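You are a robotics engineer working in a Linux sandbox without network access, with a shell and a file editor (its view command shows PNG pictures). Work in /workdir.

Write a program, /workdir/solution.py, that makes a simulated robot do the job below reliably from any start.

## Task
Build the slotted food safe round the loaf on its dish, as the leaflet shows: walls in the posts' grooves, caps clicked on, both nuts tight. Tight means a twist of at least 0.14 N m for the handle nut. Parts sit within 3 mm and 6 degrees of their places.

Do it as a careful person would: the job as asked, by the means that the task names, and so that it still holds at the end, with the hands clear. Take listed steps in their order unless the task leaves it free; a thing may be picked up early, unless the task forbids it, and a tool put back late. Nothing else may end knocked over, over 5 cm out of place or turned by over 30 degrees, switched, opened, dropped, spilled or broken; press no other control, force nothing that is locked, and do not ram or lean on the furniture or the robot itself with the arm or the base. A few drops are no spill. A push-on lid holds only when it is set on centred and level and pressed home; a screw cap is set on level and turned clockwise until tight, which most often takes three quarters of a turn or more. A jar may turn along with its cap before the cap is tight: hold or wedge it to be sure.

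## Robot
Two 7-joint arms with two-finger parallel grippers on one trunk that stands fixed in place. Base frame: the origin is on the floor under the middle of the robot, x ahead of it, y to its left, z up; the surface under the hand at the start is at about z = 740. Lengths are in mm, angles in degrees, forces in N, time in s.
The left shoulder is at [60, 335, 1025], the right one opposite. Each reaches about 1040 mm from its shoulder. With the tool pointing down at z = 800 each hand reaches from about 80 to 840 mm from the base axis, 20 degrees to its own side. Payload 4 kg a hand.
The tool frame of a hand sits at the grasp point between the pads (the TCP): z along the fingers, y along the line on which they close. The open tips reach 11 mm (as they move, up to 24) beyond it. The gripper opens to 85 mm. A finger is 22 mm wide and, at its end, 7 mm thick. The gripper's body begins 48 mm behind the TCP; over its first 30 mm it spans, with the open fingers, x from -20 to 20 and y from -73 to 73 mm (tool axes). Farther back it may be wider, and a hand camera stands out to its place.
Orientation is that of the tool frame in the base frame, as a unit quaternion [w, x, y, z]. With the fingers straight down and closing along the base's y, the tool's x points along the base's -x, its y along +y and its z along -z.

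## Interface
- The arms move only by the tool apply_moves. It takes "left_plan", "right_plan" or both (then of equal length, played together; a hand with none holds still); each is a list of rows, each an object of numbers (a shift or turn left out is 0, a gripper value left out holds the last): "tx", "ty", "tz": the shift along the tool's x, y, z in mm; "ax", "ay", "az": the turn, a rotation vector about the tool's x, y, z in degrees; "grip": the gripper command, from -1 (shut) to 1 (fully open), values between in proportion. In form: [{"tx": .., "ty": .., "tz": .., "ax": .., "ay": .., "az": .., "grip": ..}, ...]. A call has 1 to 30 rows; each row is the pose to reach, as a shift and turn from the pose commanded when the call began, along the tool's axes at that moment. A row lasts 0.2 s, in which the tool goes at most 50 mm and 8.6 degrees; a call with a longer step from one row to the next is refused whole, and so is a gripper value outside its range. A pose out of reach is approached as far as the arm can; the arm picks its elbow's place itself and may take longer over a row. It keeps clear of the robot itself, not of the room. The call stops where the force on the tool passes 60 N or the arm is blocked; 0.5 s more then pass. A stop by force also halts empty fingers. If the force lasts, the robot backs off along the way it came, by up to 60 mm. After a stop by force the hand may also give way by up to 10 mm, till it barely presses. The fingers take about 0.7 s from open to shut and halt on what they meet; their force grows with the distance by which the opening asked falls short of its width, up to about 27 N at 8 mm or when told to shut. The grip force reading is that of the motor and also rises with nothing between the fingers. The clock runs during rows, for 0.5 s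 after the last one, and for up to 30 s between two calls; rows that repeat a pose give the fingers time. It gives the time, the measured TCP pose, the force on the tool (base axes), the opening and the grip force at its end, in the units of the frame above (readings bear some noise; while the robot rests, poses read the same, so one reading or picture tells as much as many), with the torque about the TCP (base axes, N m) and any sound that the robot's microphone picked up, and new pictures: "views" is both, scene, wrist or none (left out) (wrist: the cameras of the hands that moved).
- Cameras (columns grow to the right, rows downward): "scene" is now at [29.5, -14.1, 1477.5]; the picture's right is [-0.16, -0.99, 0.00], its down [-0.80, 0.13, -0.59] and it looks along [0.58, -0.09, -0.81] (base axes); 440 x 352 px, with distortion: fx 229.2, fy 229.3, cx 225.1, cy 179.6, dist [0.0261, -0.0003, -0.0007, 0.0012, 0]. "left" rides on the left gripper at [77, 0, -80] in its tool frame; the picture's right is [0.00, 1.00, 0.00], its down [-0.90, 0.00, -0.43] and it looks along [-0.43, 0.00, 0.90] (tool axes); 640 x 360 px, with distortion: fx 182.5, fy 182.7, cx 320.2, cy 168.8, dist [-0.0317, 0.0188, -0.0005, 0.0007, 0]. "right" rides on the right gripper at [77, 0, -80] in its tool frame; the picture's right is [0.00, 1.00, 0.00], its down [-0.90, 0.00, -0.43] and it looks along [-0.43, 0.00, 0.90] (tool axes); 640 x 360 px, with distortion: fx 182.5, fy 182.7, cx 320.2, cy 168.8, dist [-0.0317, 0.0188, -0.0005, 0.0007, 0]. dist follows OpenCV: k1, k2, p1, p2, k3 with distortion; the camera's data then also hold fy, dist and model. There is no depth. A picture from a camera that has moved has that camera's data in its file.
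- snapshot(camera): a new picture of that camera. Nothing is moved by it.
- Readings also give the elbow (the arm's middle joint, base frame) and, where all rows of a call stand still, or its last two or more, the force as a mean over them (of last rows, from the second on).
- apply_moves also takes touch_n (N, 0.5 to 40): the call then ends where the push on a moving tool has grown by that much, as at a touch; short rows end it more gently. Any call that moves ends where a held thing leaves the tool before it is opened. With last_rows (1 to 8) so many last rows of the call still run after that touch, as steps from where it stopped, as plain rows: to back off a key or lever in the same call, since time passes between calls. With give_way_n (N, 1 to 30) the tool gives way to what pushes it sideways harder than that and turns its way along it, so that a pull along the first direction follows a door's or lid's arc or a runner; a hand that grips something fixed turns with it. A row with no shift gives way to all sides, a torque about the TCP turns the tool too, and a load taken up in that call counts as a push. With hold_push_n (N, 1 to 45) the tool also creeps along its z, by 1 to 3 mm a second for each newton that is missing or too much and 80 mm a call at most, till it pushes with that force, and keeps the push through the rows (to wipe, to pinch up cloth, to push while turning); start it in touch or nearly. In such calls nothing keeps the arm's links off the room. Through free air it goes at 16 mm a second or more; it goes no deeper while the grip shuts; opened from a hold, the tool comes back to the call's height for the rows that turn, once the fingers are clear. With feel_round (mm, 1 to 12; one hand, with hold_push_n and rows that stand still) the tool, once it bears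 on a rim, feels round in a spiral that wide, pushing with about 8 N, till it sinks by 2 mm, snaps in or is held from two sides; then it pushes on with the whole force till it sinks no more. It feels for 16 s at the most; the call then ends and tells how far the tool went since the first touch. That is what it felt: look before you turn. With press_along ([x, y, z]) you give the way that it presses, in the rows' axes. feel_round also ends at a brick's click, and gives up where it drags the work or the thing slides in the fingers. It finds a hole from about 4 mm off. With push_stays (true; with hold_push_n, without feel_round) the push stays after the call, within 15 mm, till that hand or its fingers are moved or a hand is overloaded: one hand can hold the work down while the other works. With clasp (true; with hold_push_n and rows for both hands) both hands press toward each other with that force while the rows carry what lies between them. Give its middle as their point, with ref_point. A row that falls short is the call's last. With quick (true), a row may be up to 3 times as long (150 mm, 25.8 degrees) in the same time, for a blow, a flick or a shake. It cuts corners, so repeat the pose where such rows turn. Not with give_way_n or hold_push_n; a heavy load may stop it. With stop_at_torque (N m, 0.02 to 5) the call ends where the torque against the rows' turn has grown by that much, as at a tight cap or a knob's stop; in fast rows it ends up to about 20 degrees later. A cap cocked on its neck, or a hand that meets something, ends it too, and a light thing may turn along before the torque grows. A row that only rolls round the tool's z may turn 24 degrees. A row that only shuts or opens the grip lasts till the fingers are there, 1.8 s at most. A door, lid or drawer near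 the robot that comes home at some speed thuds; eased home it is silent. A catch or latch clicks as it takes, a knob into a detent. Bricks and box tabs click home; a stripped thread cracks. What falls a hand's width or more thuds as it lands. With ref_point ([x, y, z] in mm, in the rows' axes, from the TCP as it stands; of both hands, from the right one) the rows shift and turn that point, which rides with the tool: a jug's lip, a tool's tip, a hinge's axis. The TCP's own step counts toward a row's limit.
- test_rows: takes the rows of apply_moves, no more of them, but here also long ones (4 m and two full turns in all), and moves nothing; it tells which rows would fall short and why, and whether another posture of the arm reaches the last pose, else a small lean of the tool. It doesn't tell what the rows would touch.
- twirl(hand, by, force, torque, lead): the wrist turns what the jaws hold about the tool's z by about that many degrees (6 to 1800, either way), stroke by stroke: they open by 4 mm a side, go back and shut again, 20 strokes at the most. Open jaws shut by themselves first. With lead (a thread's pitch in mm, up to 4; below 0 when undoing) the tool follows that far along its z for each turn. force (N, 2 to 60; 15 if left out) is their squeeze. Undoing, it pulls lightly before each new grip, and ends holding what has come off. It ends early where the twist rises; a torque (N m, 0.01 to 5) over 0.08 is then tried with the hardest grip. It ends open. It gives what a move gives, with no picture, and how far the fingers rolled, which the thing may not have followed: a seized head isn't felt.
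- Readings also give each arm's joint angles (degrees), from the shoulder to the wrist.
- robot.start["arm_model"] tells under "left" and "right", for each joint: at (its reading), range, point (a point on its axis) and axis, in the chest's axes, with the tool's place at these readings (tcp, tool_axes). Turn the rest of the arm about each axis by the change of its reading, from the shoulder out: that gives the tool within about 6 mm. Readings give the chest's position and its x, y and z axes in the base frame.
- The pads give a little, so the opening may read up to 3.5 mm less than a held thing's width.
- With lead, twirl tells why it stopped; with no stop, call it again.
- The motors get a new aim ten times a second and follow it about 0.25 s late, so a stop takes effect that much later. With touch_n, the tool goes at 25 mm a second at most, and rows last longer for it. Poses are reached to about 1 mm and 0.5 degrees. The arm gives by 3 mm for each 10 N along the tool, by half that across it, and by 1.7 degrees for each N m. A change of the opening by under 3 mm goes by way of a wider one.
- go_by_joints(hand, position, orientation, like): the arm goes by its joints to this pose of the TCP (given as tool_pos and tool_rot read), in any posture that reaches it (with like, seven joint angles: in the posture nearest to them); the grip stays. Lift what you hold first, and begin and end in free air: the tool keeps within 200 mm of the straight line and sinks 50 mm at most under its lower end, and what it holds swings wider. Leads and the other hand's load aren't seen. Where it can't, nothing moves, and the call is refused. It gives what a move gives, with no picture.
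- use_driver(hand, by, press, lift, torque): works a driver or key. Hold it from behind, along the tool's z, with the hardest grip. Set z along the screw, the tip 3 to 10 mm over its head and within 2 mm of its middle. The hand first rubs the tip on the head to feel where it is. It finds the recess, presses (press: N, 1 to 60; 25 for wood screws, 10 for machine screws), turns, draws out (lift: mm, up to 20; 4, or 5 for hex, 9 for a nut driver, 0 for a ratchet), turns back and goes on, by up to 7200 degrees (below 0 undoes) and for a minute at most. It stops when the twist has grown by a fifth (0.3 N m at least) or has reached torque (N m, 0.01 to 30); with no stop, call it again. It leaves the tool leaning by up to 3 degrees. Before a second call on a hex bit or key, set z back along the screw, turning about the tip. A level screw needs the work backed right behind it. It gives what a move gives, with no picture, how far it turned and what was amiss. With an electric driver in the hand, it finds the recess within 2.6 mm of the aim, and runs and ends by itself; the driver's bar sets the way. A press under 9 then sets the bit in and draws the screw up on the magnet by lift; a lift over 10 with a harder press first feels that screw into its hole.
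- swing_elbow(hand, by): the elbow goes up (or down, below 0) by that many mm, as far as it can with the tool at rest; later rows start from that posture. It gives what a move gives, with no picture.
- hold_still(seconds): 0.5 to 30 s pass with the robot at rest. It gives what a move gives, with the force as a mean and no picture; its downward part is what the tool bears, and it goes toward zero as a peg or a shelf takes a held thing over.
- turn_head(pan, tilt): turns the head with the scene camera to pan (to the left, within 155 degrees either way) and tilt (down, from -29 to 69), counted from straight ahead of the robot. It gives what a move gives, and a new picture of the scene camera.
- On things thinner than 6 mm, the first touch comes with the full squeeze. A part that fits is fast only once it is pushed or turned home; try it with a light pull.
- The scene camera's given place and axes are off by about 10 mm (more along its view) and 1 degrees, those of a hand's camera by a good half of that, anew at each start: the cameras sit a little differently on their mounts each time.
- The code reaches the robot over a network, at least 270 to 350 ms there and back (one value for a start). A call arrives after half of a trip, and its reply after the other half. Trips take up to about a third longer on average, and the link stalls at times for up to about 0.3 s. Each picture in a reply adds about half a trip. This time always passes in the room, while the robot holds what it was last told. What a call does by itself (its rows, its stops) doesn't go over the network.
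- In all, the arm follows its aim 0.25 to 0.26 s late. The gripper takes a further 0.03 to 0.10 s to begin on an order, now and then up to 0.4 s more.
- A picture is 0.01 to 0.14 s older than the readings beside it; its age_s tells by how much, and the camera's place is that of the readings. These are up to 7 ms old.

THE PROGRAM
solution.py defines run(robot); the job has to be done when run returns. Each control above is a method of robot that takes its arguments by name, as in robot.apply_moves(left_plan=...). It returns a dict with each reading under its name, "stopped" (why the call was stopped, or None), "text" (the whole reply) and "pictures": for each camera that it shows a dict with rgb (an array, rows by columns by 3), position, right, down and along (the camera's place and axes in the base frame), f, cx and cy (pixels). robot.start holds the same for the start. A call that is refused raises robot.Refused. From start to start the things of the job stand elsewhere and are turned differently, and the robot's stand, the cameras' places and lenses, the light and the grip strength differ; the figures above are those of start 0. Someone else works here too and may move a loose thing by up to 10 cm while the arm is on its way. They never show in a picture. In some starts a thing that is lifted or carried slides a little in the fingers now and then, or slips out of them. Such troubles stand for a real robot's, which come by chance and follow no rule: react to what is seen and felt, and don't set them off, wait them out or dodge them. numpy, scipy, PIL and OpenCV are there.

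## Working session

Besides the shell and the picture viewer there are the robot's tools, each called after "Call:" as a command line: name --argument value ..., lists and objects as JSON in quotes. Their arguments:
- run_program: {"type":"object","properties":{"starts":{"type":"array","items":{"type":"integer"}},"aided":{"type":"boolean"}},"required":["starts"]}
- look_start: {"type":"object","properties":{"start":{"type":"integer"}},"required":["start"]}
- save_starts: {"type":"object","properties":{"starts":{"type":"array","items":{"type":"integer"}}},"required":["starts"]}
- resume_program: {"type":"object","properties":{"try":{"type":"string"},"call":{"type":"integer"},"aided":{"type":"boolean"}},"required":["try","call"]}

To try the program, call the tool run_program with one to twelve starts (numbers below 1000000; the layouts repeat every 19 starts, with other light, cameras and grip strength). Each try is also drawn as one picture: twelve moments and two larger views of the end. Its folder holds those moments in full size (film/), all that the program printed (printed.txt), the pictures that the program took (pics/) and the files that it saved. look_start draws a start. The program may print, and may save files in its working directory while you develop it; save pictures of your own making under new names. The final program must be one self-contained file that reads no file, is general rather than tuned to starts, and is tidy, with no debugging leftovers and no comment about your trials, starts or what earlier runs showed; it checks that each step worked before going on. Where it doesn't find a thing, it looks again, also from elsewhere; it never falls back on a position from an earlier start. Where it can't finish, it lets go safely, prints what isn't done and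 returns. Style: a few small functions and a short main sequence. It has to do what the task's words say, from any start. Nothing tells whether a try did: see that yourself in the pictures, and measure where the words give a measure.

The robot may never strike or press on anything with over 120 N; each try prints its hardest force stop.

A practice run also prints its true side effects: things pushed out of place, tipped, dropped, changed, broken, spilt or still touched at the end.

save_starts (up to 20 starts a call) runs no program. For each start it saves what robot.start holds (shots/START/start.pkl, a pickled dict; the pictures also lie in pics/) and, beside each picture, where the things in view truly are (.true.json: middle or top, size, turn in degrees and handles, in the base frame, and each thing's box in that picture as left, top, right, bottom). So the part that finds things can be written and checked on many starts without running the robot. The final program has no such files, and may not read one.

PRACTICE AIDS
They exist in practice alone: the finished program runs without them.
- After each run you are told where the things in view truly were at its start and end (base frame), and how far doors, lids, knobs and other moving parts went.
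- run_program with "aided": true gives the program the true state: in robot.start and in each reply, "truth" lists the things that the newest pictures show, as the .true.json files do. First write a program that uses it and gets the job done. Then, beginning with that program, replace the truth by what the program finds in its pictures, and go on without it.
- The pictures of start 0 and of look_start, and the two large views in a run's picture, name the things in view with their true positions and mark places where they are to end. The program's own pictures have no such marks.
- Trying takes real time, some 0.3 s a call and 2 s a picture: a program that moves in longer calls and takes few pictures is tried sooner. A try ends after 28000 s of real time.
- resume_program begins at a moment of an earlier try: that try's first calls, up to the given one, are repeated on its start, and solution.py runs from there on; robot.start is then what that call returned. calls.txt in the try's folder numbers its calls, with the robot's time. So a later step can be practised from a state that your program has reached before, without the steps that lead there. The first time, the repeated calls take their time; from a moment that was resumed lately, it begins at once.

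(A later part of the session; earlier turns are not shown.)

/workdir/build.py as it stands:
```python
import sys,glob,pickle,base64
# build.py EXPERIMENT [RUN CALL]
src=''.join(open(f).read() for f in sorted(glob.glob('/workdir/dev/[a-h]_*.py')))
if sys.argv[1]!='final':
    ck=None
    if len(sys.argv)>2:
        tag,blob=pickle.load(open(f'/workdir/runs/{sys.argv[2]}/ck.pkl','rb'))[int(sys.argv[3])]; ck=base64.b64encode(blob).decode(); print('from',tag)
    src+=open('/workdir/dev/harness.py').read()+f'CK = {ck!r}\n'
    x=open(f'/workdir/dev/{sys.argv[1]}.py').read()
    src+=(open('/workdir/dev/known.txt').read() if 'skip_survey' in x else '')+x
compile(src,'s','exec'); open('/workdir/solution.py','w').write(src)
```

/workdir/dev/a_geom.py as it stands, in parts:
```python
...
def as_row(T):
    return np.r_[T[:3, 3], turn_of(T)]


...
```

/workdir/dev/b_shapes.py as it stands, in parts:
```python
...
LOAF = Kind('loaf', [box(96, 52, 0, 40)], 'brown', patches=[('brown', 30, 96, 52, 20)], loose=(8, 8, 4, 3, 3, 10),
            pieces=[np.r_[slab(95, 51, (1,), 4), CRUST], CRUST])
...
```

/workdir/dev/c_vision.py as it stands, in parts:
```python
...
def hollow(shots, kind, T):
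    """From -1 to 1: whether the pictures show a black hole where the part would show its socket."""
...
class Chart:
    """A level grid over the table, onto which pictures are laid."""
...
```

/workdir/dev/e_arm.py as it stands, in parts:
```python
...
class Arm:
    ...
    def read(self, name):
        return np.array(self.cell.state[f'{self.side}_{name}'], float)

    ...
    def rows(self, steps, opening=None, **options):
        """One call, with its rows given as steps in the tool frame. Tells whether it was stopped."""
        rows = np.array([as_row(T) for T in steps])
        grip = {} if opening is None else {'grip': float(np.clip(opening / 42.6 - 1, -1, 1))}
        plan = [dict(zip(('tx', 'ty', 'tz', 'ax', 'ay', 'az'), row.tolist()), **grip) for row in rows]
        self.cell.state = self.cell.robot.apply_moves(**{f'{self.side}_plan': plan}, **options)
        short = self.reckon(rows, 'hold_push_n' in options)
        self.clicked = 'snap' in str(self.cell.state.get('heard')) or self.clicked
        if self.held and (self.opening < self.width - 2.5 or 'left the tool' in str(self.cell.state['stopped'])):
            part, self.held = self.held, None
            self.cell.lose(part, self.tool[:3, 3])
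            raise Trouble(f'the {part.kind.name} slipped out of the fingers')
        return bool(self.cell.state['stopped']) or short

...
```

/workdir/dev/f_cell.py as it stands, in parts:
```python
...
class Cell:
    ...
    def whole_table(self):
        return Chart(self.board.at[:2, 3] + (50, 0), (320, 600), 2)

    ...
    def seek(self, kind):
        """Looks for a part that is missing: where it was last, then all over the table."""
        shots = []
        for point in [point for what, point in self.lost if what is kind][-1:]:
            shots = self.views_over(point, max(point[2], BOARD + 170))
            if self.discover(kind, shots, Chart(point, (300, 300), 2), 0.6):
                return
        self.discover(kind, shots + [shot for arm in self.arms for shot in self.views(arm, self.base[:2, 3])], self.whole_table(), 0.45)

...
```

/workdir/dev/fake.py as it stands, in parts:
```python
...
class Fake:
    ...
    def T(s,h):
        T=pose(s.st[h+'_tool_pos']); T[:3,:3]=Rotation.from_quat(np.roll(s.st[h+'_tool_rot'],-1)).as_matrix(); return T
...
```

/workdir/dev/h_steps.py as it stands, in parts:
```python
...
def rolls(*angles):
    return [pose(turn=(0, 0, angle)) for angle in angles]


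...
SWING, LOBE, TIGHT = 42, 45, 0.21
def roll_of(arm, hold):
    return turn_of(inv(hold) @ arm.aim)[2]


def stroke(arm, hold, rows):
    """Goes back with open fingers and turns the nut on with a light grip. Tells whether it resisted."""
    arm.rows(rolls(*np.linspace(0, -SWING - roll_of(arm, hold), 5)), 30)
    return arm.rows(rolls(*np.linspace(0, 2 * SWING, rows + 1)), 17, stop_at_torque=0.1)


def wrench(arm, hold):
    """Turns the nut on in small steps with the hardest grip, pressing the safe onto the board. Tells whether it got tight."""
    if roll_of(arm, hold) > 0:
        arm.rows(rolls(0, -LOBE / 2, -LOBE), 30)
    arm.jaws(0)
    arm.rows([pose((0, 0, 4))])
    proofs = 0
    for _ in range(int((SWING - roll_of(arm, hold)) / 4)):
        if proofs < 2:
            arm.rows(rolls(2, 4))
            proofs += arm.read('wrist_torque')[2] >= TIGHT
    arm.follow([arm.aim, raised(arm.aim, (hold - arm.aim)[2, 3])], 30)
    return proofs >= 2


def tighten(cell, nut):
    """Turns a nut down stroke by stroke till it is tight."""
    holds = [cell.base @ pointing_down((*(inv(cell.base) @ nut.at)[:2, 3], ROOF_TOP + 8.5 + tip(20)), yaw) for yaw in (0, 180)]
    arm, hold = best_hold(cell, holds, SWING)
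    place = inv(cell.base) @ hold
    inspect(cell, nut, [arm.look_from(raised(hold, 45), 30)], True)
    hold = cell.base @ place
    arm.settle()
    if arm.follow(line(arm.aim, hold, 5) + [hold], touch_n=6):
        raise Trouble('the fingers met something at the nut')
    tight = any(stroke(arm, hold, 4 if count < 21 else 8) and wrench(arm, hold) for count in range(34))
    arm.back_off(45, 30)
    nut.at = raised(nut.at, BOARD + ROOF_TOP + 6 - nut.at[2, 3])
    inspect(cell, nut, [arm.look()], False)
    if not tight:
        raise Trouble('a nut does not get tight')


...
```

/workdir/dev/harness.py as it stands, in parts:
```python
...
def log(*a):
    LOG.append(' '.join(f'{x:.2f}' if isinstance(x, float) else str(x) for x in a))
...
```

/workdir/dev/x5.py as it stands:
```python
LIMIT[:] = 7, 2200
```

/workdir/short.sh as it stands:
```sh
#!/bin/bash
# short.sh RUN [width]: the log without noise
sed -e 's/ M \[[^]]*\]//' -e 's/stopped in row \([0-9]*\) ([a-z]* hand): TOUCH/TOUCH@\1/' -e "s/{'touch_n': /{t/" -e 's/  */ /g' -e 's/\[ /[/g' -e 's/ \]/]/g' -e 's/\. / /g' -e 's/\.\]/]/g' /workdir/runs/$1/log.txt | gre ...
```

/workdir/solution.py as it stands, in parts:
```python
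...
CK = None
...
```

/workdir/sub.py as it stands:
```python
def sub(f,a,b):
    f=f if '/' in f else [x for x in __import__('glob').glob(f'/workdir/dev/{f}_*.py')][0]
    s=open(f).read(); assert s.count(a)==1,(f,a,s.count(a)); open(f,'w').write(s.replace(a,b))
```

```bash
cd /workdir/dev; OMP_NUM_THREADS=1 timeout 500 python3 fake.py 7 2>&1 | tail -5; cd ..; echo 'LIMIT[:] = 4, 2000' > dev/x5.py && python3 build.py x5; cat > ev.sh <<'E'
#!/bin/bash
r=${1:-$(ls /workdir/runs | tail -1)}; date; echo $r
grep -E '^(==|!!|HEIGHT|CLICK|TAKE|LET_GO|DISCOVER|CENTRE|SQUARE|TIGHTEN|Trace)' /workdir/runs/$r/log.txt | sed -e 's/  */ /g' -e 's/^TAKE \([a-z]*\) \(.\)[a-z]* \([0-9.]*\) .*tilt \([0-9]*\)[.0-9]* lean \([0-9]*\).*-> \([A-Z]*\).*lean \([0-9]*\).*/\1 \2 c\3 t\4 l\5>\7 \6/' -e 's/^HEIGHT \([-0-9.]*\).*/h\1/' -e 's/^== CK \([0-9]*\) [a-z]* wall \([0-9]*\).*/#\1 w\2|/' | tr '\n' ' ' | tr '|' '\n'
E
chmod +x ev.sh; ./ev.sh | head -8
```

```text
t 786.2500000000016 calls 387 pics 76 cpu 16.859730456
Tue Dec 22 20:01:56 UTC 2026
032_start135
dish l c0.46 t0 l0>0  h-0.16 #44 w134
 loaf r c1.71 t0 l20>20  h0.26 #63 w183
 CENTRE [ 0. 0. 16. 0. 0. 0.] #67 w193
 post r c0.18 t0 l0>0  h-0.63 #79 w250
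 post r c0.33 t0 l0>0  h-0.69 #91 w303
 post r c0.40 t0 l10>10  h-0.18 #103 w334
```

Call:
run_program --starts '[154]'

```text
start 154: the program ran to its end; ended at 1495 s after 628 calls; force stops 0; side effects: none; picture: runs/033_start154/film.png
truly, at the start (base frame, mm): cake dish middle [407.0, -234.0, 758.0], turned -105.0 degrees; carrot cake loaf middle [374.0, -435.0, 770.0], turned -122.0 degrees; corner post middle [387.0, 30.0, 792.0], turned -90.0 degrees; corner post middle [387.0, -28.0, 792.0], turned -180.0 degrees; corner post middle [387.0, -86.0, 792.0], turned 90.0 degrees; corner post middle [387.0, -144.0, 792.0], turned 0.0 degrees; slotted wall middle [369.0, 270.0, 792.0], turned -90.0 degrees; slotted wall middle [414.0, 270.0, 792.0], turned -90.0 degrees; slotted wall middle [459.0, 270.0, 792.0], turned -90.0 degrees; slotted wall middle [504.0, 270.0, 792.0], turned -90.0 degrees; slotted roof middle [598.0, -415.0, 761.0], turned -161.0 degrees; bow handle middle [549.0, 166.0, 776.0], turned 174.0 degrees; rod cap middle [730.0, 280.0, 748.0], turned -87.0 degrees; rod cap middle [714.0, 355.0, 748.0], turned -95.0 degrees; rod cap middle [739.0, 199.0, 748.0], turned -65.0 degrees; rod cap middle [435.0, 27.0, 758.0], turned -179.0 degrees
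truly, at the end (base frame, mm): cake dish middle [572.0, -66.0, 770.0], turned -89.0 degrees; carrot cake loaf middle [570.0, -68.0, 786.0], turned 90.0 degrees; corner post middle [495.0, 7.0, 804.0], turned -90.0 degrees; corner post middle [646.0, -142.0, 804.0], turned 89.0 degrees; corner post middle [645.0, 8.0, 804.0], turned 180.0 degrees; corner post middle [496.0, -143.0, 804.0], turned 0.0 degrees; slotted wall middle [646.0, -68.0, 804.0], turned -90.0 degrees; slotted wall middle [571.0, -142.0, 804.0], turned -180.0 degrees; slotted wall middle [496.0, -68.0, 804.0], turned -90.0 degrees; slotted wall middle [570.0, 8.0, 804.0], turned 1.0 degrees; slotted roof middle [571.0, -67.0, 858.0], turned -90.0 degrees; bow handle middle [571.0, -68.0, 877.0], turned -90.0 degrees; rod cap middle [496.0, -143.0, 859.0], turned 27.0 degrees; rod cap middle [645.0, 8.0, 859.0], turned -78.0 degrees; rod cap middle [495.0, 7.0, 859.0], turned -64.0 degrees; rod cap middle [646.0, -142.0, 859.0], turned 152.0 degrees
Trouble: the loaf slipped out of the fingers
Trouble: the roof slipped out of the fingers
```

```bash
cd /workdir && ./ev.sh
```

```text
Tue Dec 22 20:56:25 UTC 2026
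033_start154
dish l c0.46 t2 l2>0  h-1.69 #46 w190
 loaf r c1.71 t0 l20>20  !! TROUBLE in take the loaf slipped out of the fingers LET_GO DISCOVER loaf 3 cpu 5 nothing DISCOVER loaf 15 cpu 7 [ 373.4 -434.7 771.6] tilt 2.21 yaw 56.65 loaf r c2.19 t0 l20>20  h-1.12 #117 w453
 CENTRE [ 0. 0. 16. 0. 0. 180.] #121 w464
 post r c0.18 t0 l0>0  h-1.34 #133 w530
 post r c0.31 t0 l0>0  h-1.28 #146 w598
 post r c0.40 t0 l10>10  h-1.21 #161 w687
 post r c0.73 t0 l20>20  h-0.35 #176 w790
 wall l c0.06 t2 l2>0  h2.32 #192 w872
 wall l c0.04 t2 l2>0  h3.61 #212 w1001
 wall l c0.48 t2 l20>20  h2.07 #233 w1127
 wall r c0.28 t3 l10>10  h2.89 #252 w1217
 SQUARE [ 75. 75. 12. 0. 0. 180.] #260 w1240
 SQUARE [-75. -75. 12. 0. 0. -0.] #263 w1248
 SQUARE [ 75. -75. 12. 0. 0. 90.] #266 w1261
 SQUARE [-75. 75. 12. -0. -0. -90.] #268 w1267
 roof r c0.05 t0 l0>0  !! TROUBLE in take the roof slipped out of the fingers LET_GO DISCOVER roof 3 cpu 5 [ 597. -414.2 761. ] tilt 0.00 yaw -160.82 roof r c1.20 t0 l10>10  h-0.29 #306 w1406
 cap r c1.46 t0 l0>0  h-0.72 CLICK True #322 w1468
 cap l c5.02 t180 l30>42 STOP #337 w1529
 cap l c2.00 t0 l0>0  h0.35 CLICK True #353 w1591
 cap l c4.98 t85 l40>27 STOP #366 w1644
 cap r c4.44 t180 l30>42 STOP #381 w1710
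 cap r c4.43 t82 l37>45 STOP #394 w1768
 cap r c1.23 t0 l0>0  h-0.75 CLICK True #409 w1823
 cap l c5.68 t0 l12>12 STOP #423 w1889
 cap l c2.11 t0 l12>12  h-0.11 CLICK True #440 w1954
 handle l c0.26 t0 l10>10  h-0.05 #456 w2017
 nut l c0.25 t0 l0>0  h-0.80 #472 w2075
 nut l c2.96 t0 l12>12  h0.57 #488 w2137
 TIGHTEN [ 62. -0. 113. 0. 0. 180.] #553 w2615
 TIGHTEN [-62. -0. 113. 0. 0. 0.] #627 w3060
 #628 w3067
 
```

View /workdir/runs/033_start154/film.png

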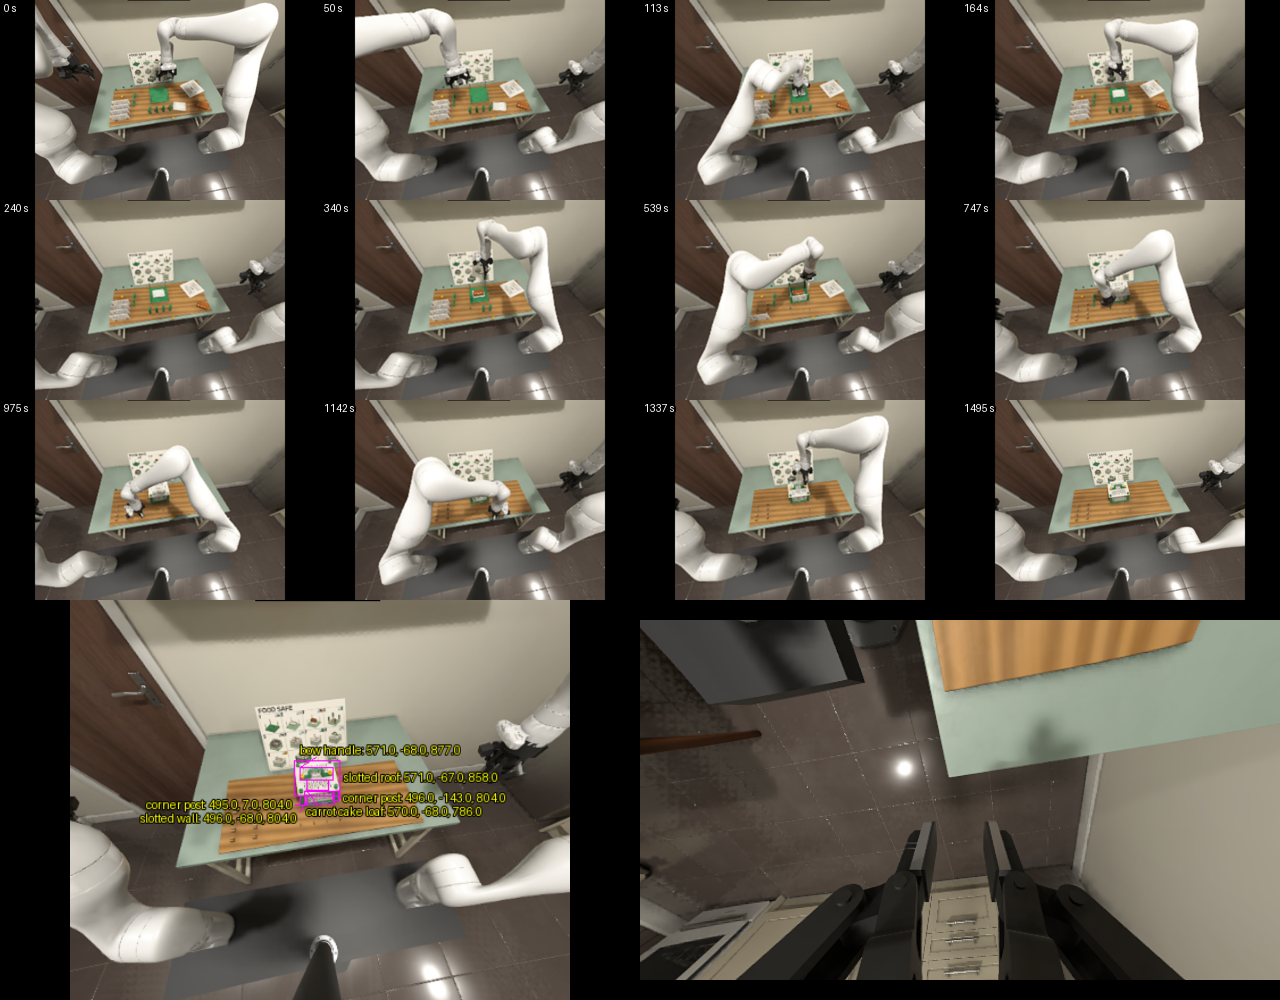

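```bash
cd /workdir && cat runs/033_start154/printed.txt | head -20; ls runs/033_start154; ./short.sh 033_start154 200 | sed -n '/TAKE loaf/,/DISCOVER loaf 3/p' | head -24;  ./short.sh 033_start154 200 | sed -n '/TAKE roof/,/LET_GO/p' | head -12
```

```text
Trouble: the loaf slipped out of the fingers
Trouble: the roof slipped out of the fingers
calls.txt
ck.pkl
film
film.png
log.txt
pics
pics.pkl
printed.txt
solution.py
TAKE loaf right 1.71 grip 0.40 [373.7 -434.4 750] tilt 0.00 lean 20.00 -> [0 0 16 0 0 180] lean 20.00
#52 t140 apply r 6 [375.6 -429.6 830.7] F [0.3 -0.3 0] op 70.00 0.00 e [-0.7 1.4 -1] 0.2
#53 t142 go_by r [376.5 -431.2 831.8] F [0.7 0.1 0.2] op 70.50 0.00 
#54 t145 apply r 11 {t6} [376.4 -431 786.5] F [0.6 0 0.2] op 70.00 0.00 e [0.1 -0 -0.2] 0.1
#55 t146 apply r 1 [376.6 -431.1 786.7] F [-0.3 -0.4 -0.4] op 51.80 14.50 e [0.3 -0.1 -0] 0.1
#56 t148 apply r 3 [376.4 -431 792.1] F [-0.2 -0.3 -0.9] op 51.80 14.90 e [0.1 -0 0.4] 0.1
#57 t149 apply r 3 [376.7 -431.9 827] F [0.3 0.4 0.5] op 47.90 0.10 e [0.4 -0.9 0.3] 0.3
!! TROUBLE in take the loaf slipped out of the fingers
LET_GO
#58 t151 apply r 5 [375.9 -430 877] F [0.1 -0.5 0.1] op 54.00 0.00 e [-0.4 1 0.3] 0.3
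#59 t155 apply r 17 [571.9 -68.1 979.2] F [0.9 -0.6 0.3] op 85.00 0.20 e [-0.1 0.9 -0.7] 0.3
#61 t159 apply r 10 [572.6 -69.2 979.6] F [0.1 0 -0.1] op 85.00 0.00 e [0.6 -0.1 -0.3] 0.2
#63 t164 apply r 16 [573.1 -69.4 979.7] F [-0.8 -0.5 0.2] op 85.00 0.00 e [1 -0.3 -0.2] 0.3
 fit base share 0.95 643 shift [-0.2 -0.8 -0] turn [0 0 -0.2] at [571.4 -69.9 750] yaw 89.98
#65 t168 apply r 15 [375.8 -432.4 919.9] F [-0.8 0.6 -1.1] op 85.00 0.10 e [-1 -0.4 0] 0.2
#67 t171 apply r 10 [377.4 -431.9 919.7] F [-0.5 0.4 0.4] op 85.00 0.10 e [0.7 0.1 -0.2] 0.3
#69 t175 apply r 10 [376.4 -431.7 919.8] F [0.4 -0.4 0.3] op 85.00 0.00 e [-0.4 0.2 -0.1] 0.2
DISCOVER loaf 3 cpu 5 nothing
TAKE loaf right 2.19 grip 0.40 [373.7 -435 750] tilt 0.00 lean 20.00 -> [0 0 16 0 0 180] lean 20.00
#104 t259 apply r 16 [375.9 -431.9 831.3] F [-0.1 -0.1 -0.7] op 70.10 0.10 e [-0.4 -0.2 -0.3] 0.1
#105 t262 apply r 11 {t6} [376.1 -432.6 786.7] F [0.6 -0.2 0.3] op 70.10 0.00 e [-0.2 -0.9 0.1] 0.1
#106 t264 apply r 1 [376.2 -432.1 785.7] F [0.3 0.4 -0.3] op 52.10 11.90 e [-0.1 -0.4 -0.9] 0.1
#107 t265 apply r 3 [376 -431.5 790.8] F [-0.1 -0.2 -0.8] op 52.10 12.00 e [-0.3 0.2 -0.8] 0.1
#108 t266 apply r 3 [375.3 -431.7 826.8] F [-0.7 0.4 -1.8] op 52.10 11.80 e [-1 -0 0.2] 0.1
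TAKE roof right 0.05 grip 0.00 [597.3 -415.4 750] tilt 0.00 lean 0.00 -> [0 0 97 0 0 180] lean 0.00
#274 t673 apply r 11 {t6} [597.1 -414.4 780] F [-0.7 -0.3 0.4] op 26.80 0.10 e [-0.6 0.8 -0.7] 0.2
#275 t674 apply r 1 [597.7 -414.5 780.7] F [0.9 -0.3 3.4] op 13.80 24.60 e [-0 0.7 0] 0.1
#276 t676 apply r 3 [597.6 -414.8 785.5] F [-0.3 -0.5 -1.8] op 13.80 24.50 e [-0.1 0.4 -0.2] 0.2
#277 t677 apply r 3 [597.6 -414.2 821.3] F [-0.5 0.6 -0.8] op 0.00 2.00 e [-0.1 1 0.6] 0.2
!! TROUBLE in take the roof slipped out of the fingers
LET_GO
TAKE roof right 1.20 grip 0.20 [596.9 -414 750] tilt 0.00 lean 10.00 -> [0 0 97 0 0 -0] lean 10.00
#295 t719 apply r 5 [594.4 -414.8 825.2] F [0.6 0.4 0.5] op 26.90 0.10 e [0.4 0.3 -0.1] 0.3
#296 t722 apply r 10 {t6} [593.4 -415.8 779.8] F [0.4 -0.5 0.3] op 26.90 0.10 e [-0.6 -0.7 -0.5] 0.3
#297 t723 apply r 1 [593.4 -415.8 780.1] F [0.3 -0.5 0.2] op 14.20 24.80 e [-0.6 -0.7 -0.2] 0.3
#298 t724 apply r 3 [594.5 -414.7 784.8] F [0.5 -0.1 -1.3] op 14.20 24.20 e [0.5 0.4 -0.5] 0.3
```

```bash
cd /workdir && sed -n '/^TIGHTEN/,$p' runs/033_start154/log.txt | sed -e 's/  */ /g' -e "s/{'stop_at_torque': 0.1}/ST/" -e 's/ e \[.*//' -e 's/apply //' -e 's/stopped in row \([0-9]*\).*/STOP\1/' | awk '{ if ($0 ~ / 5 \[/ && $0 ~ /op (29|30)/) next; print }' | sed -e 's/\[ */[/g' -e 's/ *\]/]/g' | cut -c1-135 | awk 'NR<8 || (NR>22 && NR<48) || NR>66'
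```

```text
TIGHTEN [62. -0. 113. 0. 0. 180.]
#489 t1169 l 7 [569.9 -4.9 928.] F [-0.1 -0.6 -0.2] M [-0.02 0.02 0.] op 30.10 0.10
#490 look left
 fit roof share 1.00 144 shift [-0. 0.1 -0.] turn [0. 0. -0.] at [570.5 -67.3 847.] yaw 90.34
 fit nut share 0.93 44 shift [0. 0.1 -0.5] turn [-0. -0. 0.2] at [570.2 -5.2 862.2] yaw -89.43
#491 t1172 l 10 {'touch_n': 6} [570.4 -6. 882.8] F [-0.6 0.3 0.3] M [0.01 -0.02 -0.02] op 30.10 0.10
#493 t1177 l 5 ST [570.5 -6.1 883.1] F [-0.2 0.3 -0.5] M [-0.01 0. -0.03] op 21.60 14.40
#525 t1265 l 5 ST [570.5 -5.7 883.7] F [-0.8 -1.3 0.] M [-0.05 -0.01 0.03] op 20.60 11.00
#527 t1270 l 5 ST [570.9 -5.6 883.8] F [0.3 -0.2 -0.5] M [0.01 -0.01 0.] op 20.60 12.20
#529 t1275 l 5 ST [570.8 -5.2 883.3] F [-0.4 -0.1 0.6] M [-0.01 0. 0.02] op 21.30 13.80
#531 t1280 l 5 ST [570.1 -5.8 882.5] F [0.1 0.5 -0.1] M [-0.05 -0.02 0.05] op 21.70 13.90
#533 t1284 l 5 ST [571. -5.6 883.4] F [0.1 -0.5 -0.1] M [0.09 0.03 0.] op 22.10 13.90
#535 t1290 l 9 ST [570.8 -5.3 883.4] F [0.8 -0.2 0.] M [0.01 0. -0.02] op 22.20 14.60
#537 t1295 l 9 ST [570.7 -5.6 883.2] F [-0.9 -1.4 1.1] M [-0.08 -0.07 0.02] op 21.60 13.90
#539 t1300 l 9 ST [570.8 -5.4 883.] F [-0.4 -0.4 0.6] M [0. 0.05 0.01] op 20.70 11.30
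#541 t1306 l 9 ST [570.7 -5.6 883.1] F [0.1 -0.1 -0.1] M [-0.02 0.05 0.02] op 20.80 12.00
#543 t1311 l 9 ST [570.8 -5.7 883.9] F [0.4 0.7 0.4] M [0.01 0.04 -0.02] op 21.20 13.10 STOP9
#544 t1313 l 3 [570.8 -6. 884.2] F [0. -0.4 0.2] M [0.01 0.03 0.] op 30.30 0.00
#545 t1315 l 1 [570.9 -5.9 883.8] F [0. -0.4 -0.2] M [-0.02 0. 0.04] op 21.30 24.50
#546 t1316 l 1 [571. -5.9 883.8] F [-0.6 0.7 5.7] M [0.04 0.08 0.] op 21.30 25.30
#547 t1317 l 2 [571.1 -5.9 883.8] F [-1.8 0.7 7.4] M [0.09 0.07 0.17] op 21.30 24.90
#548 t1318 l 2 [571.1 -5.9 883.8] F [-2.2 0.5 6.6] M [0.05 0.1 0.18] op 21.30 25.00
#549 t1319 l 2 [571.1 -5.6 883.8] F [-1.7 -0.4 6.1] M [0.05 0.06 0.24] op 21.30 24.60
#550 t1320 l 2 [571. -5.3 883.8] F [-2.2 -0.6 5.9] M [0.02 0.07 0.28] op 21.30 24.20
#551 t1322 l 2 [571. -5.2 883.6] F [0.4 0.1 0.] M [-0.01 0.01 0.01] op 29.90 0.00
#553 look left
 fit roof share 1.00 152 shift [0.3 0.5 -0.] turn [0. 0. -0.3] at [570.8 -66.7 847.] yaw 90.06
 fit nut share 0.82 39 shift [0. 0. -1.] turn [-0. -0. -0.] at [570.8 -4.7 856.] yaw -89.95
== CK 553 tighten wall 2615 cpu 114
TIGHTEN [-62. -0. 113. 0. 0. 0.]
#554 t1330 l 23 [329.5 599.8 1028.6] F [-0.4 1.1 0.1] M [0.03 0.03 -0.01] op 29.90 0.00
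#555 t1335 r 20 [570.4 -131. 928.6] F [0.5 -0.2 -0.1] M [0.02 -0.02 -0.04] op 30.10 0.00
#588 t1412 r 5 ST [571.2 -129.5 883.3] F [0.2 -0.8 0.4] M [0.03 0. -0.08] op 20.60 10.90
#590 t1416 r 5 ST [571.4 -128.9 883.1] F [-0.3 -0.9 -0.2] M [0. -0.01 0.01] op 20.80 11.80
#592 t1421 r 5 ST [571. -129.6 883.1] F [0.7 -0.6 -0.2] M [0.07 0.01 -0.01] op 21.20 13.90
#594 t1426 r 5 ST [570.7 -128.8 884.2] F [0.7 -0.6 -0.2] M [0.06 0.03 0.] op 21.60 14.10
#596 t1431 r 5 ST [571.3 -129.6 883.7] F [-1.8 -1.5 0.3] M [0.03 0.01 -0.02] op 21.90 14.90
#598 t1435 r 5 ST [571.7 -129.4 883.5] F [0.1 -0.2 0.2] M [0.12 0.04 -0.01] op 21.90 14.60
#600 t1440 r 5 ST [570.6 -129.9 883.3] F [0.4 0.9 0.5] M [0.07 0.01 -0.04] op 21.60 14.30
#602 t1445 r 9 ST [570.7 -129.9 883.] F [0. -0.1 0.5] M [-0.06 -0.07 0.03] op 20.40 11.60
#604 t1451 r 9 ST [570.5 -129.7 883.9] F [2.8 0.4 -0.4] M [-0.02 -0.07 0.] op 21.10 11.80
#606 t1456 r 9 ST [570.4 -130.1 883.1] F [-0.8 0.2 -0.3] M [-0.02 -0.03 0.] op 21.10 13.60
#608 t1462 r 9 ST [570.7 -129.6 882.7] F [0.9 -0.3 0.4] M [0.01 0. 0.] op 21.60 14.50
#610 t1467 r 9 ST [570.5 -129.5 883.] F [0.2 -0.2 -0.1] M [0. 0.04 -0.06] op 21.90 14.50 STOP9
#611 t1469 r 3 [570.5 -130.2 882.4] F [1.2 -0.5 0.] M [0.01 -0.01 0.01] op 30.20 0.00
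#612 t1471 r 1 [570.4 -130.2 882.8] F [0.2 -0.8 -0.4] M [0. 0.02 0.] op 21.90 24.80
#613 t1472 r 1 [571.1 -130. 883.] F [0. -0.5 5.1] M [-0.04 0.08 -0.01] op 21.90 25.20
#614 t1474 r 2 [571.3 -129.9 883.] F [-1.5 -1.4 7.] M [0. 0.11 0.05] op 21.90 25.10
#615 t1475 r 2 [571.3 -129.6 882.9] F [-0.4 0. 6.1] M [-0.03 0.12 0.06] op 21.90 24.70
#616 t1476 r 2 [571. -129.8 882.8] F [0.5 0.1 4.1] M [0.01 -0.06 0.1] op 21.90 24.50
#617 t1477 r 2 [570.9 -129.6 882.7] F [0.5 -0.9 4.5] M [-0.03 0.01 0.11] op 21.70 24.30
#618 t1478 r 2 [571. -129. 882.5] F [-0.3 0.9 4.6] M [-0.01 0.06 0.07] op 21.70 24.90
#619 t1479 r 2 [571.1 -129.1 882.2] F [-0.8 0.5 3.8] M [-0.02 0.07 0.01] op 21.10 24.80
#620 t1481 r 2 [571. -129.4 882.1] F [-0.7 -0.2 3.4] M [-0.03 0.04 0.04] op 20.70 25.20
#621 t1482 r 2 [571. -129.3 882.1] F [-1.6 -1.6 5.] M [0.01 -0.04 0.17] op 20.70 24.40
#622 t1483 r 2 [570.9 -129.2 882.1] F [0.1 -1.9 5.5] M [-0.08 0.04 0.18] op 20.70 24.50
#623 t1484 r 2 [571. -129.2 882.] F [-0.3 0.2 6.] M [-0.09 -0.03 0.25] op 20.70 24.60
#624 t1486 r 2 [570.9 -129.1 882.] F [-0.6 -0.4 4.4] M [0.08 0.08 0.26] op 20.70 24.90
#625 t1487 r 2 [571.1 -130.2 883.9] F [-0.6 0.1 0.4] M [-0.01 -0.02 0.01] op 29.60 0.00
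#626 t1489 r 4 [570.6 -129.6 929.1] F [0. -0.1 0.3] M [0.02 0. -0.02] op 29.60 0.00
#627 look right
 fit roof share 1.00 148 shift [-0.1 0.3 -0.] turn [0. 0. 0.1] at [570.5 -67.8 847.] yaw 90.12
 fit nut share 1.00 26 shift [-0.2 0.1 -1.6] turn [0. -0. 0.3] at [570.4 -129.7 855.4] yaw 90.45
== CK 627 tighten wall 3060 cpu 115
#628 t1494 r 20 [332.5 -601.1 1030.4] F [0.7 -0.2 0.6] M [-0.01 0.03 -0.01] op 29.60 0.10
== CK 628 end wall 3067 cpu 115
```

```bash
cd /workdir && ./short.sh 033_start154 150 | sed -n '/CK 192/,/CK 212/p;/CK 252/,/CK 268/p'
```

```text
== CK 192 wall wall 872 cpu 48
SIGHT wall left 0.19 [457.4 270 750.1]
#193 t476 apply l 11 [459.1 270 879.5] F [0.1 0.2 1.2] op 16.20 0.00 e [-1.5 0.3 0.3] 0.2
 fit wall share 1.00 113 shift [-0.5 0.1 0] turn [-0 0.6 -0] at [456.9 270.1 750.1] yaw 90.15
TAKE wall left 0.04 grip 0.00 [456.9 270.1 750.1] tilt 2.70 lean 2.70 -> [0 75 12 0 0 180] lean 0.00
#195 t479 apply l 5 [461.4 270.3 879.2] F [0.6 0.4 0.4] op 16.20 0.20 e [-1.8 0.4 0.1] 0.1
#196 t480 go_by l [462.8 270.2 878.7] F [0 0.2 0.1] op 16.20 0.10 
#197 t483 apply l 12 {t6} [460.1 269.8 833.9] F [-0.6 -0.6 0.1] op 16.20 0.10 e [-0.9 -0.1 -0.2] 0.1
#198 t484 apply l 1 [460.2 269.8 834] F [0.6 -0.1 -0.2] op 2.50 20.10 e [-0.8 -0.1 -0.1] 0.1
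#199 t486 apply l 3 [460.9 269.5 839.2] F [-0.7 -1.2 0.1] op 2.50 19.20 e [-0.1 -0.4 0.1] 0.2
#200 t487 apply l 3 [461.9 270.5 875.4] F [0.7 -0.1 -0.7] op 2.50 20.40 e [0.9 0.6 1.3] 0.3
#201 t491 apply l 15 [496 -67 961.1] F [0 0.5 -0.3] op 2.50 20.60 e [0.2 0.6 0.1] 0.2
 fit wall share 0.91 110 shift [-0 3.1 3.9] turn [2.1 -0 0] at [496.2 -63.4 880.7] yaw -90.22
 fit wall share 0.91 110 shift [-0 1.8 4.4] turn [1 -0 0] at [496.2 -64.7 881.2] yaw -90.22
 fit base share 0.84 641 shift [-0.4 -0.6 -0] turn [0 0 -0.1] at [570.3 -67.8 750] yaw 89.95
#203 t494 apply l 7 {t3} [494.7 -68.5 934.1] F [-0.2 -0.3 -1.1] op 2.50 19.50 e [-0.7 -0.2 -0.1] 0.2
 off [-0.72 -0.21]
#204 t498 apply l 28 {t2.5} [495.9 -68 927.2] F [0.5 1.2 0.2] op 2.50 20.20 TOUCH@14 e [0.5 0.3 -0] 0.2
#205 t500 apply l 24 {t2.5} [496.7 -68.3 927.1] F [-0.5 -0.9 -0.3] op 2.50 20.00 TOUCH@9 e [-0 -0 -0] 0.2
#206 t503 apply l 24 {t2.5} [493.9 -68.1 927.2] F [-0.2 0.4 0] op 2.50 19.70 TOUCH@10 e [-0.2 0.2 0] 0.3
#207 t505 apply l 24 {t2.5} [495.9 -69.4 928.1] F [-0.2 -0.1 -0.2] op 2.50 20.50 TOUCH@6 e [-0.1 0.1 0] 0.4
#208 t511 apply l 25 {t2.5} [495.1 -67 913.6] F [0.6 0 -1] op 2.50 19.70 e [0.3 0.1 -0.1] 0.2
#209 t515 apply l 21 {t6} [494.5 -68 846.5] F [0.2 -0.5 0.1] op 2.50 19.40 TOUCH@18 e [-0.3 -0.9 0] 0.4
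#210 t517 apply l 7 {t12} [495.7 -67.3 845.8] F [0.1 -0.2 0] op 2.50 20.10 TOUCH@7 e [0.9 -0.2 0] 0.4
HEIGHT 3.61 off [0.28 0.99]
#211 t519 apply l 4 [495.3 -67.9 892.2] F [-0.1 0.1 -0.3] op 16.10 0.10 e [0.5 -0.8 1.4] 0.3
 fit base share 0.80 1144 shift [0.1 -0.4 -0] turn [0 0 0.2] at [570.4 -68.2 750] yaw 90.18
 fit wall share 1.00 128 shift [0.2 0 -0.5] turn [-0 -0.1 -0.1] at [495.6 -68.4 761.5] yaw -89.96
== CK 212 wall wall 1001 cpu 49
== CK 252 wall wall 1217 cpu 51
SQUARE [75 75 12 0 0 180]
#253 t622 apply r 13 [511.1 20.4 914.7] F [0.1 -1.2 0] op 6.00 0.00 e [0.9 -1.2 0.5] 0.5
#254 t624 apply r 6 [495.3 31.5 892.9] F [0.2 0 1.2] op 6.00 0.00 e [-1.1 0.6 -1.3] 0.2
 fit base share 0.63 671 shift [-0.3 -0.2 0] turn [0 0 0.1] at [571.3 -69.1 750] yaw 90.41
 fit base share 0.63 673 shift [-0.3 -0.2 -0] turn [0 0 0.1] at [571.3 -69.1 750] yaw 90.41
 fit post share 0.80 116 shift [-0.1 0.2 -0] turn [0 0 -3] at [495.7 5.6 762] yaw -92.55
#256 t626 go_by r [496.6 31 894.1] F [-0.4 0 -0.1] op 6.00 0.00 
#257 t629 apply r 8 {t5} [496.5 30.2 855.6] F [0 -0.9 -0.2] op 6.00 0.00 e [0.7 -0.6 -0.6] 0.3
#258 t631 apply r 6 {t4} [495.6 26.2 856.3] F [0.3 1.2 1.4] op 6.00 0.60 e [-0.3 1.1 0.1] 0.2
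#259 t632 apply r 4 [496.6 30.1 894.3] F [0.1 0.3 0.5] op 6.00 0.10 e [0.8 -0.7 0.1] 0.2
 fit base share 0.65 679 shift [0.1 0.2 -0] turn [0 0 0.1] at [571.4 -68.9 750] yaw 90.47
 fit base share 0.65 677 shift [0.1 0.2 0] turn [0 0 0] at [571.4 -68.9 750] yaw 90.45
 fit post share 0.79 116 shift [-0.3 -0.2 -0.1] turn [0 0 0.2] at [495.5 5.3 761.9] yaw -89.36
== CK 260 square wall 1240 cpu 52
SQUARE [-75 -75 12 0 0 -0]
#261 t637 apply r 13 [634 -150.7 913.3] F [0 0.2 1] op 6.00 0.10 e [0.6 -1.1 -0.9] 0.5
#262 t639 apply r 6 [647.1 -168.6 895.2] F [-0.3 0.9 0.1] op 6.00 0.20 e [-0.3 -0.6 1] 0.3
 fit base share 0.63 676 shift [0.4 -0.1 -0] turn [0 0 -0.1] at [571.8 -68.9 750] yaw 90.36
 fit base share 0.63 677 shift [0.4 -0.1 -0] turn [0 0 -0.1] at [571.8 -68.9 750] yaw 90.35
 fit post share 0.75 113 shift [-0.3 -0 -0] turn [0 0 -1] at [647 -143.5 762] yaw 89.37
== CK 263 square wall 1248 cpu 53
SQUARE [75 -75 12 0 0 90]
#264 t644 apply r 20 [329.8 -599.6 1031.6] F [0.9 0.1 0.3] op 6.00 0.00 e [-0.4 0.2 1.7] 0.3 JOINTS [-94 50 -104 95 49 97 72] model [0 72 304] short F
#265 t650 apply l 23 [647.2 30.6 892] F [0.8 0.5 0] op 5.90 0.00 e [0.9 -0.6 -2.3] 0.3
 fit base share 0.75 660 shift [0.3 0.8 -0] turn [0 0 0.4] at [572.1 -68.2 750] yaw 90.77
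 fit post share 0.83 115 shift [-0.3 -0.4 -0.1] turn [0 0 -1.3] at [645.8 7.5 761.9] yaw 179.43
== CK 266 square wall 1261 cpu 53
SQUARE [-75 75 12 -0 -0 -90]
#267 t654 apply l 11 [473.2 -146.4 890.9] F [0.1 -0.8 0.2] op 5.90 0.10 e [-0.1 -1.5 -3.3] 0.4
 fit base share 0.61 629 shift [-1.2 0.3 -0] turn [0 0 -0.3] at [571 -67.8 750] yaw 90.51
 fit base share 0.60 630 shift [-1.2 0.3 0] turn [0 0 -0.3] at [570.9 -67.8 750] yaw 90.51
 fit post share 0.77 127 shift [-0.2 -0.5 0] turn [0 0 0.2] at [496.4 -144 762] yaw 0.74
== CK 268 square wall 1267 cpu 53
```

```bash
cd /workdir && ./short.sh 033_start154 170 | sed -n '/CK 322/,/CK 394/p' | grep -v -E '^#|fit roof' ; sed -n '/^def hollow/,$p' dev/c_vision.py
```

```text
== CK 322 cap wall 1468 cpu 65
SIGHT cap left 1.79 [729.7 280.5 740]
 tumbled cap share 0.90 61 mid [730 280.5 748.3] was [729.7 280.5 748] tilt 180.00 yaw 180.00
TAKE cap left 5.02 grip 1.20 [730 280.5 756] tilt 180.00 lean 30.00 -> STOP [181 199 12 28 105 -21] lean 42.00
SET_DOWN [371.6 110.5 762]
== CK 337 cap wall 1529 cpu 69
SIGHT cap left 1.98 [738.3 199.7 740]
 tumbled cap share 0.97 72 mid [738.8 199.2 748] was [738.3 199.7 748] tilt 0.00 yaw 0.00
TAKE cap left 2.00 grip 0.00 [738.8 199.2 740] tilt 0.00 lean 0.00 -> [75 75 101 0 0 0] lean 0.00
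 fit cap share 0.85 34 shift [0 -0.3 0.1] turn [0.3 0 0] at [496.4 4 876.9] yaw 90.23
 fit cap share 0.85 34 shift [0 -0.3 0.1] turn [0.3 0 0] at [496.4 4 876.9] yaw 90.23
 off [0.23 0.93]
HEIGHT 0.35 off [0.03 -0.67]
CLICK True
 fit cap share 0.83 36 shift [0.5 -0.2 -0.9] turn [-0 0.1 0.2] at [496 6.6 850.1] yaw 90.61
== CK 353 cap wall 1591 cpu 72
SIGHT cap left 4.20 [371.6 110.5 762]
 tumbled cap share 0.88 73 mid [371.3 113.8 756.1] was [375.4 117 759.6] tilt 85.48 yaw -119.09
TAKE cap left 4.98 grip 1.95 [375.1 120.8 755.4] tilt 85.48 lean 40.48 -> STOP [158 38 2 -5 -18 -30] lean 27.00
SET_DOWN [531.6 90.5 752.5]
== CK 366 cap wall 1644 cpu 81
SIGHT cap right 2.34 [531.6 90.5 752.5]
 tumbled cap share 0.82 99 mid [534.1 93 759] was [530.4 88.3 760.1] tilt 180.00 yaw 180.00
TAKE cap right 4.44 grip 1.20 [534.1 93 766] tilt 180.00 lean 30.00 -> STOP [180 198 12 129 34 -94] lean 42.00
SET_DOWN [371.6 110.5 762]
== CK 381 cap wall 1710 cpu 85
SIGHT cap right 4.86 [371.6 110.5 762]
 tumbled cap share 0.97 74 mid [371.8 107.3 758.7] was [375.4 103.9 759.6] tilt 82.89 yaw -51.01
TAKE cap right 4.43 grip 1.20 [367.5 114 757.9] tilt 82.89 lean 37.89 -> STOP [180 198 0 -0 -0 -120] lean 45.00
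SET_DOWN [371.6 110.5 750]
== CK 394 cap wall 1768 cpu 94
def hollow(shots, kind, T):
    """From -1 to 1: whether the pictures show a black hole where the part would show its socket."""
    depths = []
    for shot in shots:
        for socket in facing(shot, kind.sockets, T):
            middle = socket.mean(0)
            inner, rim = (sample(shot.rgb[..., 1] + 10, shot.project(carry(T, middle + (socket - middle) * size))[None]) for size in (0.4, 1.6))
            depths.append(np.log(np.median(rim) / inner.mean()))
    return np.clip(np.mean(depths) / 0.4 - 1, -1, 1) if depths else 0


def fit_tumbled(shots, kind, T):
    """The best fit of a small round part near T, whichever way up it lies."""
    fits = []
    for tilt in (0, *kind.tumbles):
        for yaw in range(0, 360, 60) if tilt % 180 else [0]:
            frame = flat(kind.middle(fits[0].at if fits else T), yaw)
            start = kind.centred(frame @ pose(turn=(0, tilt, 0)))
            free = (0, 12, 20) if tilt % 180 else (0, 0, 0)
            fits.append(fit(shots, kind, start, (6, 6, 6, *free), MEDIUM if fits else WIDE[1:], frame))
    return max(fits, key=lambda found: found.score / max(found.shown, 1) + 0.4 * hollow(shots, kind, found.at) + 0.08 * (abs(found.at[2, 2]) > 0.9999))


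def quarter_turned(shots, kind, T):
    """Of the four quarter turns of a square part, the one at which its marks lie on dark places."""
    turns, dark = [T @ flat((0, 0, 0), yaw) for yaw in (0, 90, 180, 270)], np.zeros(4)
    for shot in shots:
        pits = cv2.morphologyEx(np.log(shot.rgb[..., 1] + 20), cv2.MORPH_BLACKHAT, np.ones((9, 9)))
        uv = np.array([shot.project(carry(turn, kind.marks)) for turn in turns])
        if shot.inside(uv).all():
            dark += sample(pits, uv).mean(1)
    return turns[dark.argmax()]


def best_views(shots, kind, T, known, count=5):
    """The nearest pictures in which neither the hand nor a known thing hides the part."""
    corners = carry(T, np.vstack(kind.pieces))[None]

    def worth(shot):
        uv, free = shot.project(corners), cv2.blur(shot.rgb.max(-1), (7, 7)) * (1 - shot.cover(known))
        return (shot.inside(uv, 4) & (sample(free, uv) > 50)).mean() ** 2 / norm((shot.place - T)[:3, 3])
    return sorted(shots, key=worth)[-count:]


# ---------------------------------------------------------------- maps of the table

class Chart:
    """A level grid over the table, onto which pictures are laid."""

    def __init__(self, centre, half, step, level=BOARD):
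        self.step, self.level = step, level
        self.xy = np.stack(np.meshgrid(*[c + np.arange(-h, h + step / 2, step) for c, h in zip(centre[:2], half)], indexing='ij'), -1)

    def lay(self, shot, image, z):
        """The picture's values at height z, and where the picture shows that place."""
        uv = shot.project(np.dstack([self.xy, np.full(self.xy.shape[:2], z)]))
        return sample(image, uv), shot.inside(uv)

    def agreed(self, shots, colour, z, known=()):
        """The share of the pictures that show the colour there, of those in which nothing known hides the place."""
        votes = 0
        for shot in shots:
            like = shot.likeness(colour)
            free = 1 - shot.cover(known)
            both, seen = self.lay(shot, np.dstack([like, np.maximum(like, ramp(shot.rgb.max(-1), 50, 80))]) * free[..., None], z)
            votes = votes + both * seen[..., None]
        return votes[..., 0] / (votes[..., 1] + 0.5)

    def stencil(self, patch, yaw, open_back):
        """Weights that give the mean inside a patch less the mean round it."""
        _, _, length, width, rim = patch
        count = int((np.hypot(length, width) / 2 + 2 * rim) / self.step) + 2
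        axis = np.arange(-count, count + 1) * self.step
        local = np.dstack(np.meshgrid(axis, axis, indexing='ij')) @ flat((0, 0, 0), yaw)[:2, :2]
        out = (np.abs(local) - (length / 2, width / 2)).max(-1)
        inner = ramp(-out, -1, 1)
        outer = ramp(out, 1, 3) * (out < rim + 3) * (local[..., 1] < (width / 2 if open_back else np.inf))
        return inner / inner.sum() - outer / outer.sum()

    def search(self, shots, kind, known):
        """The places that look most like the part, best first, as (score, pose)."""
        layers = [self.agreed(shots, colour, self.level + z, known) for colour, z, *_ in kind.patches]
        best, turn = np.zeros(self.xy.shape[:2], np.float32), np.zeros(self.xy.shape[:2])
        for yaw in np.arange(-120, -60, 2) if kind in (LEAFLET, PLANK) else np.arange(0, 180, min(30, 400 / kind.size[0])):
            score = np.min([cv2.filter2D(layer, -1, self.stencil(patch, yaw, kind is LEAFLET))
                            for layer, patch in zip(layers, kind.patches)], 0)
            turn[score > best], best = yaw, np.maximum(best, score)
        while best.max() > 0.12:
            index = np.unravel_index(best.argmax(), best.shape)
            T = flat((*self.xy[index], self.level), turn[index])
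            yield float(best[index]), T
            local = np.abs((self.xy - T[:2, 3]) @ T[:2, :2])
            best[(local < np.multiply(kind.size[:2], 0.9) + 6).all(-1)] = 0


def rough_base(shots):
    return next(Chart((550, 0), (350, 500), 4).search(shots, BASE, []))[1]


def gauge(shots, base):
    """Learns a hand camera's colour cast from the table and its mount from the base. Gives the base's pose."""
    camera = shots[0].camera
    plate, table = Chart(base[:3, 3], (60, 60), 8), Chart(base[:3, 3], (260, 520), 8)
    for chart, z, colour, within in ((plate, BOARD + PLATE, (-0.66, -0.40), 9), (table, TABLE, (-0.08, -0.09), 0.07)):
        laid = [chart.lay(shot, np.dstack([shot.ratios - colour, shot.rgb.max(-1)]), z) for shot in shots]
        casts = np.concatenate([values[seen & (values[..., 2] > 70), :2] for values, seen in laid])
        camera.cast = np.median(casts[np.abs(casts - camera.cast).max(1) < within], 0)
    return fit(shots, BASE, base, BASE.loose, WIDE, camera=camera).at


def detect(shots, kind, count, chart, known):
    """Fits for up to count parts of a kind, apart from the known ones."""
    start = {LEAFLET: pose((0, -12, -8), (-27, 0, 0)), PLANK: pose((TABLE - BOARD) * UP)}.get(kind, np.eye(4))
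    ranked = []
    for score, T in itertools.islice(chart.search(shots, kind, known), count + 2 * (kind in KIT)):
        views = best_views(shots, kind, T, known) if kind in KIT else shots
        found = fit(views, kind, T @ start, kind.loose)
        found.at = quarter_turned(views, kind, found.at) if kind.marks else found.at
        ranked.append((score + found.share / 2, found))
    return [found for _, found in sorted(ranked, key=lambda pair: -pair[0])[:count]]


def detect_fallen(shots, kind, chart, known):
    """Fits for a part that lies or leans anyhow."""
    look, falls = LYING.get(kind, (kind, [(0, 0, 0)]))
    slants = [(0, 0, 0)] + [sign * np.array(slant) for sign in (-1, 1) for slant in ((25, 0, 0), (0, 20, 0), (55, 0, 0), (0, 45, 0))]
    for _, T in itertools.islice(chart.search(shots, look, known), 0 if kind.tumbles else 2):
        views = best_views(shots, kind, kind.centred(T @ pose(turn=falls[0])), known)
        for fall, slant in itertools.product(falls, slants):
            start = kind.resting(kind.centred(T @ pose(turn=slant) @ pose(turn=fall)), chart.level)
            yield fit(views, kind, start, (15,) * 6, WIDE, flat(kind.middle(start)))
```

```bash
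cd /workdir && PYTHONPATH=/workdir python3 - <<'E'
from sub import sub
sub('c', '''    """The best fit of a small round part near T, whichever way up it lies."""''', '''    """The best fit of a small round part near T, whichever way up it lies; on its side, it likely points as it does at T."""''')
sub('c', '''    return max(fits, key=lambda found: found.score / max(found.shown, 1) + 0.4 * hollow(shots, kind, found.at) + 0.08 * (abs(found.at[2, 2]) > 0.9999))
''', '''
    def merit(found):
        axis = found.at[:3, 2]
        return found.score / max(found.shown, 1) + 0.4 * hollow(shots, kind, found.at) + 0.08 * (abs(axis[2]) > 0.9999) + 0.12 * axis[:2] @ T[:2, 2]
    return max(fits, key=merit)
''')
sub('f', "Chart(point, (300, 300), 2), 0.6)", "Chart(point, (300, 300), 2), 0.4 if kind is LOAF else 0.6)")
sub('f', "self.whole_table(), 0.45)", "self.whole_table(), 0.35 if kind is LOAF else 0.45)")
sub('e', '''        """One call, with its rows given as steps in the tool frame. Tells whether it was stopped."""
        rows = np.array([as_row(T) for T in steps])
        grip = {} if opening is None else {'grip': float(np.clip(opening / 42.6 - 1, -1, 1))}
        plan = [dict(zip(('tx', 'ty', 'tz', 'ax', 'ay', 'az'), row.tolist()), **grip) for row in rows]
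''', '''        """One call, with its rows given as steps in the tool frame, and an opening for all or for each. Tells whether it was stopped."""
        rows = np.array([as_row(T) for T in steps])
        table = rows if opening is None else np.c_[rows, np.clip(np.broadcast_to(opening, len(rows)) / 42.6 - 1, -1, 1)]
        plan = [dict(zip(('tx', 'ty', 'tz', 'ax', 'ay', 'az', 'grip'), row)) for row in table.tolist()]
''')
sub('e', "self.opening < self.width - 2.5 or", "self.opening < max(self.width - 2.5, 1) or")
s=open('dev/h_steps.py').read()
a=s.index('def stroke('); b=s.index('def wrench')
sub('h', s[a:b], '''def strokes(arm, hold, count, rows):
    """So many times: goes back with open fingers, and turns the nut on with a light grip in so many rows. Tells whether it resisted."""
    now = roll_of(arm, hold)
    angles = np.concatenate([np.r_[np.linspace(start, -SWING, 5), np.linspace(-SWING, SWING, rows + 1)] for start in [now] + [SWING] * (count - 1)])
    return arm.rows(rolls(*angles - now), ([30] * 5 + [17] * (rows + 1)) * count, stop_at_torque=0.1)


''')
sub('h', "any(stroke(arm, hold, 4 if count < 21 else 8) and wrench(arm, hold) for count in range(34))", "any(strokes(arm, hold, *pace) and wrench(arm, hold) for pace in [(3, 4)] * 7 + [(2, 8)] * 12)")
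E
cd dev; OMP_NUM_THREADS=1 timeout 500 python3 fake.py 7 2>&1 | tail -5; grep -n "stop_at_torque" fake.py | head
```

```text
Trouble: a nut does not get tight
Trouble: a nut does not get tight
t 939.8000000000011 calls 368 pics 86 cpu 19.613594596
34:        if 'stop_at_torque' in k:
```

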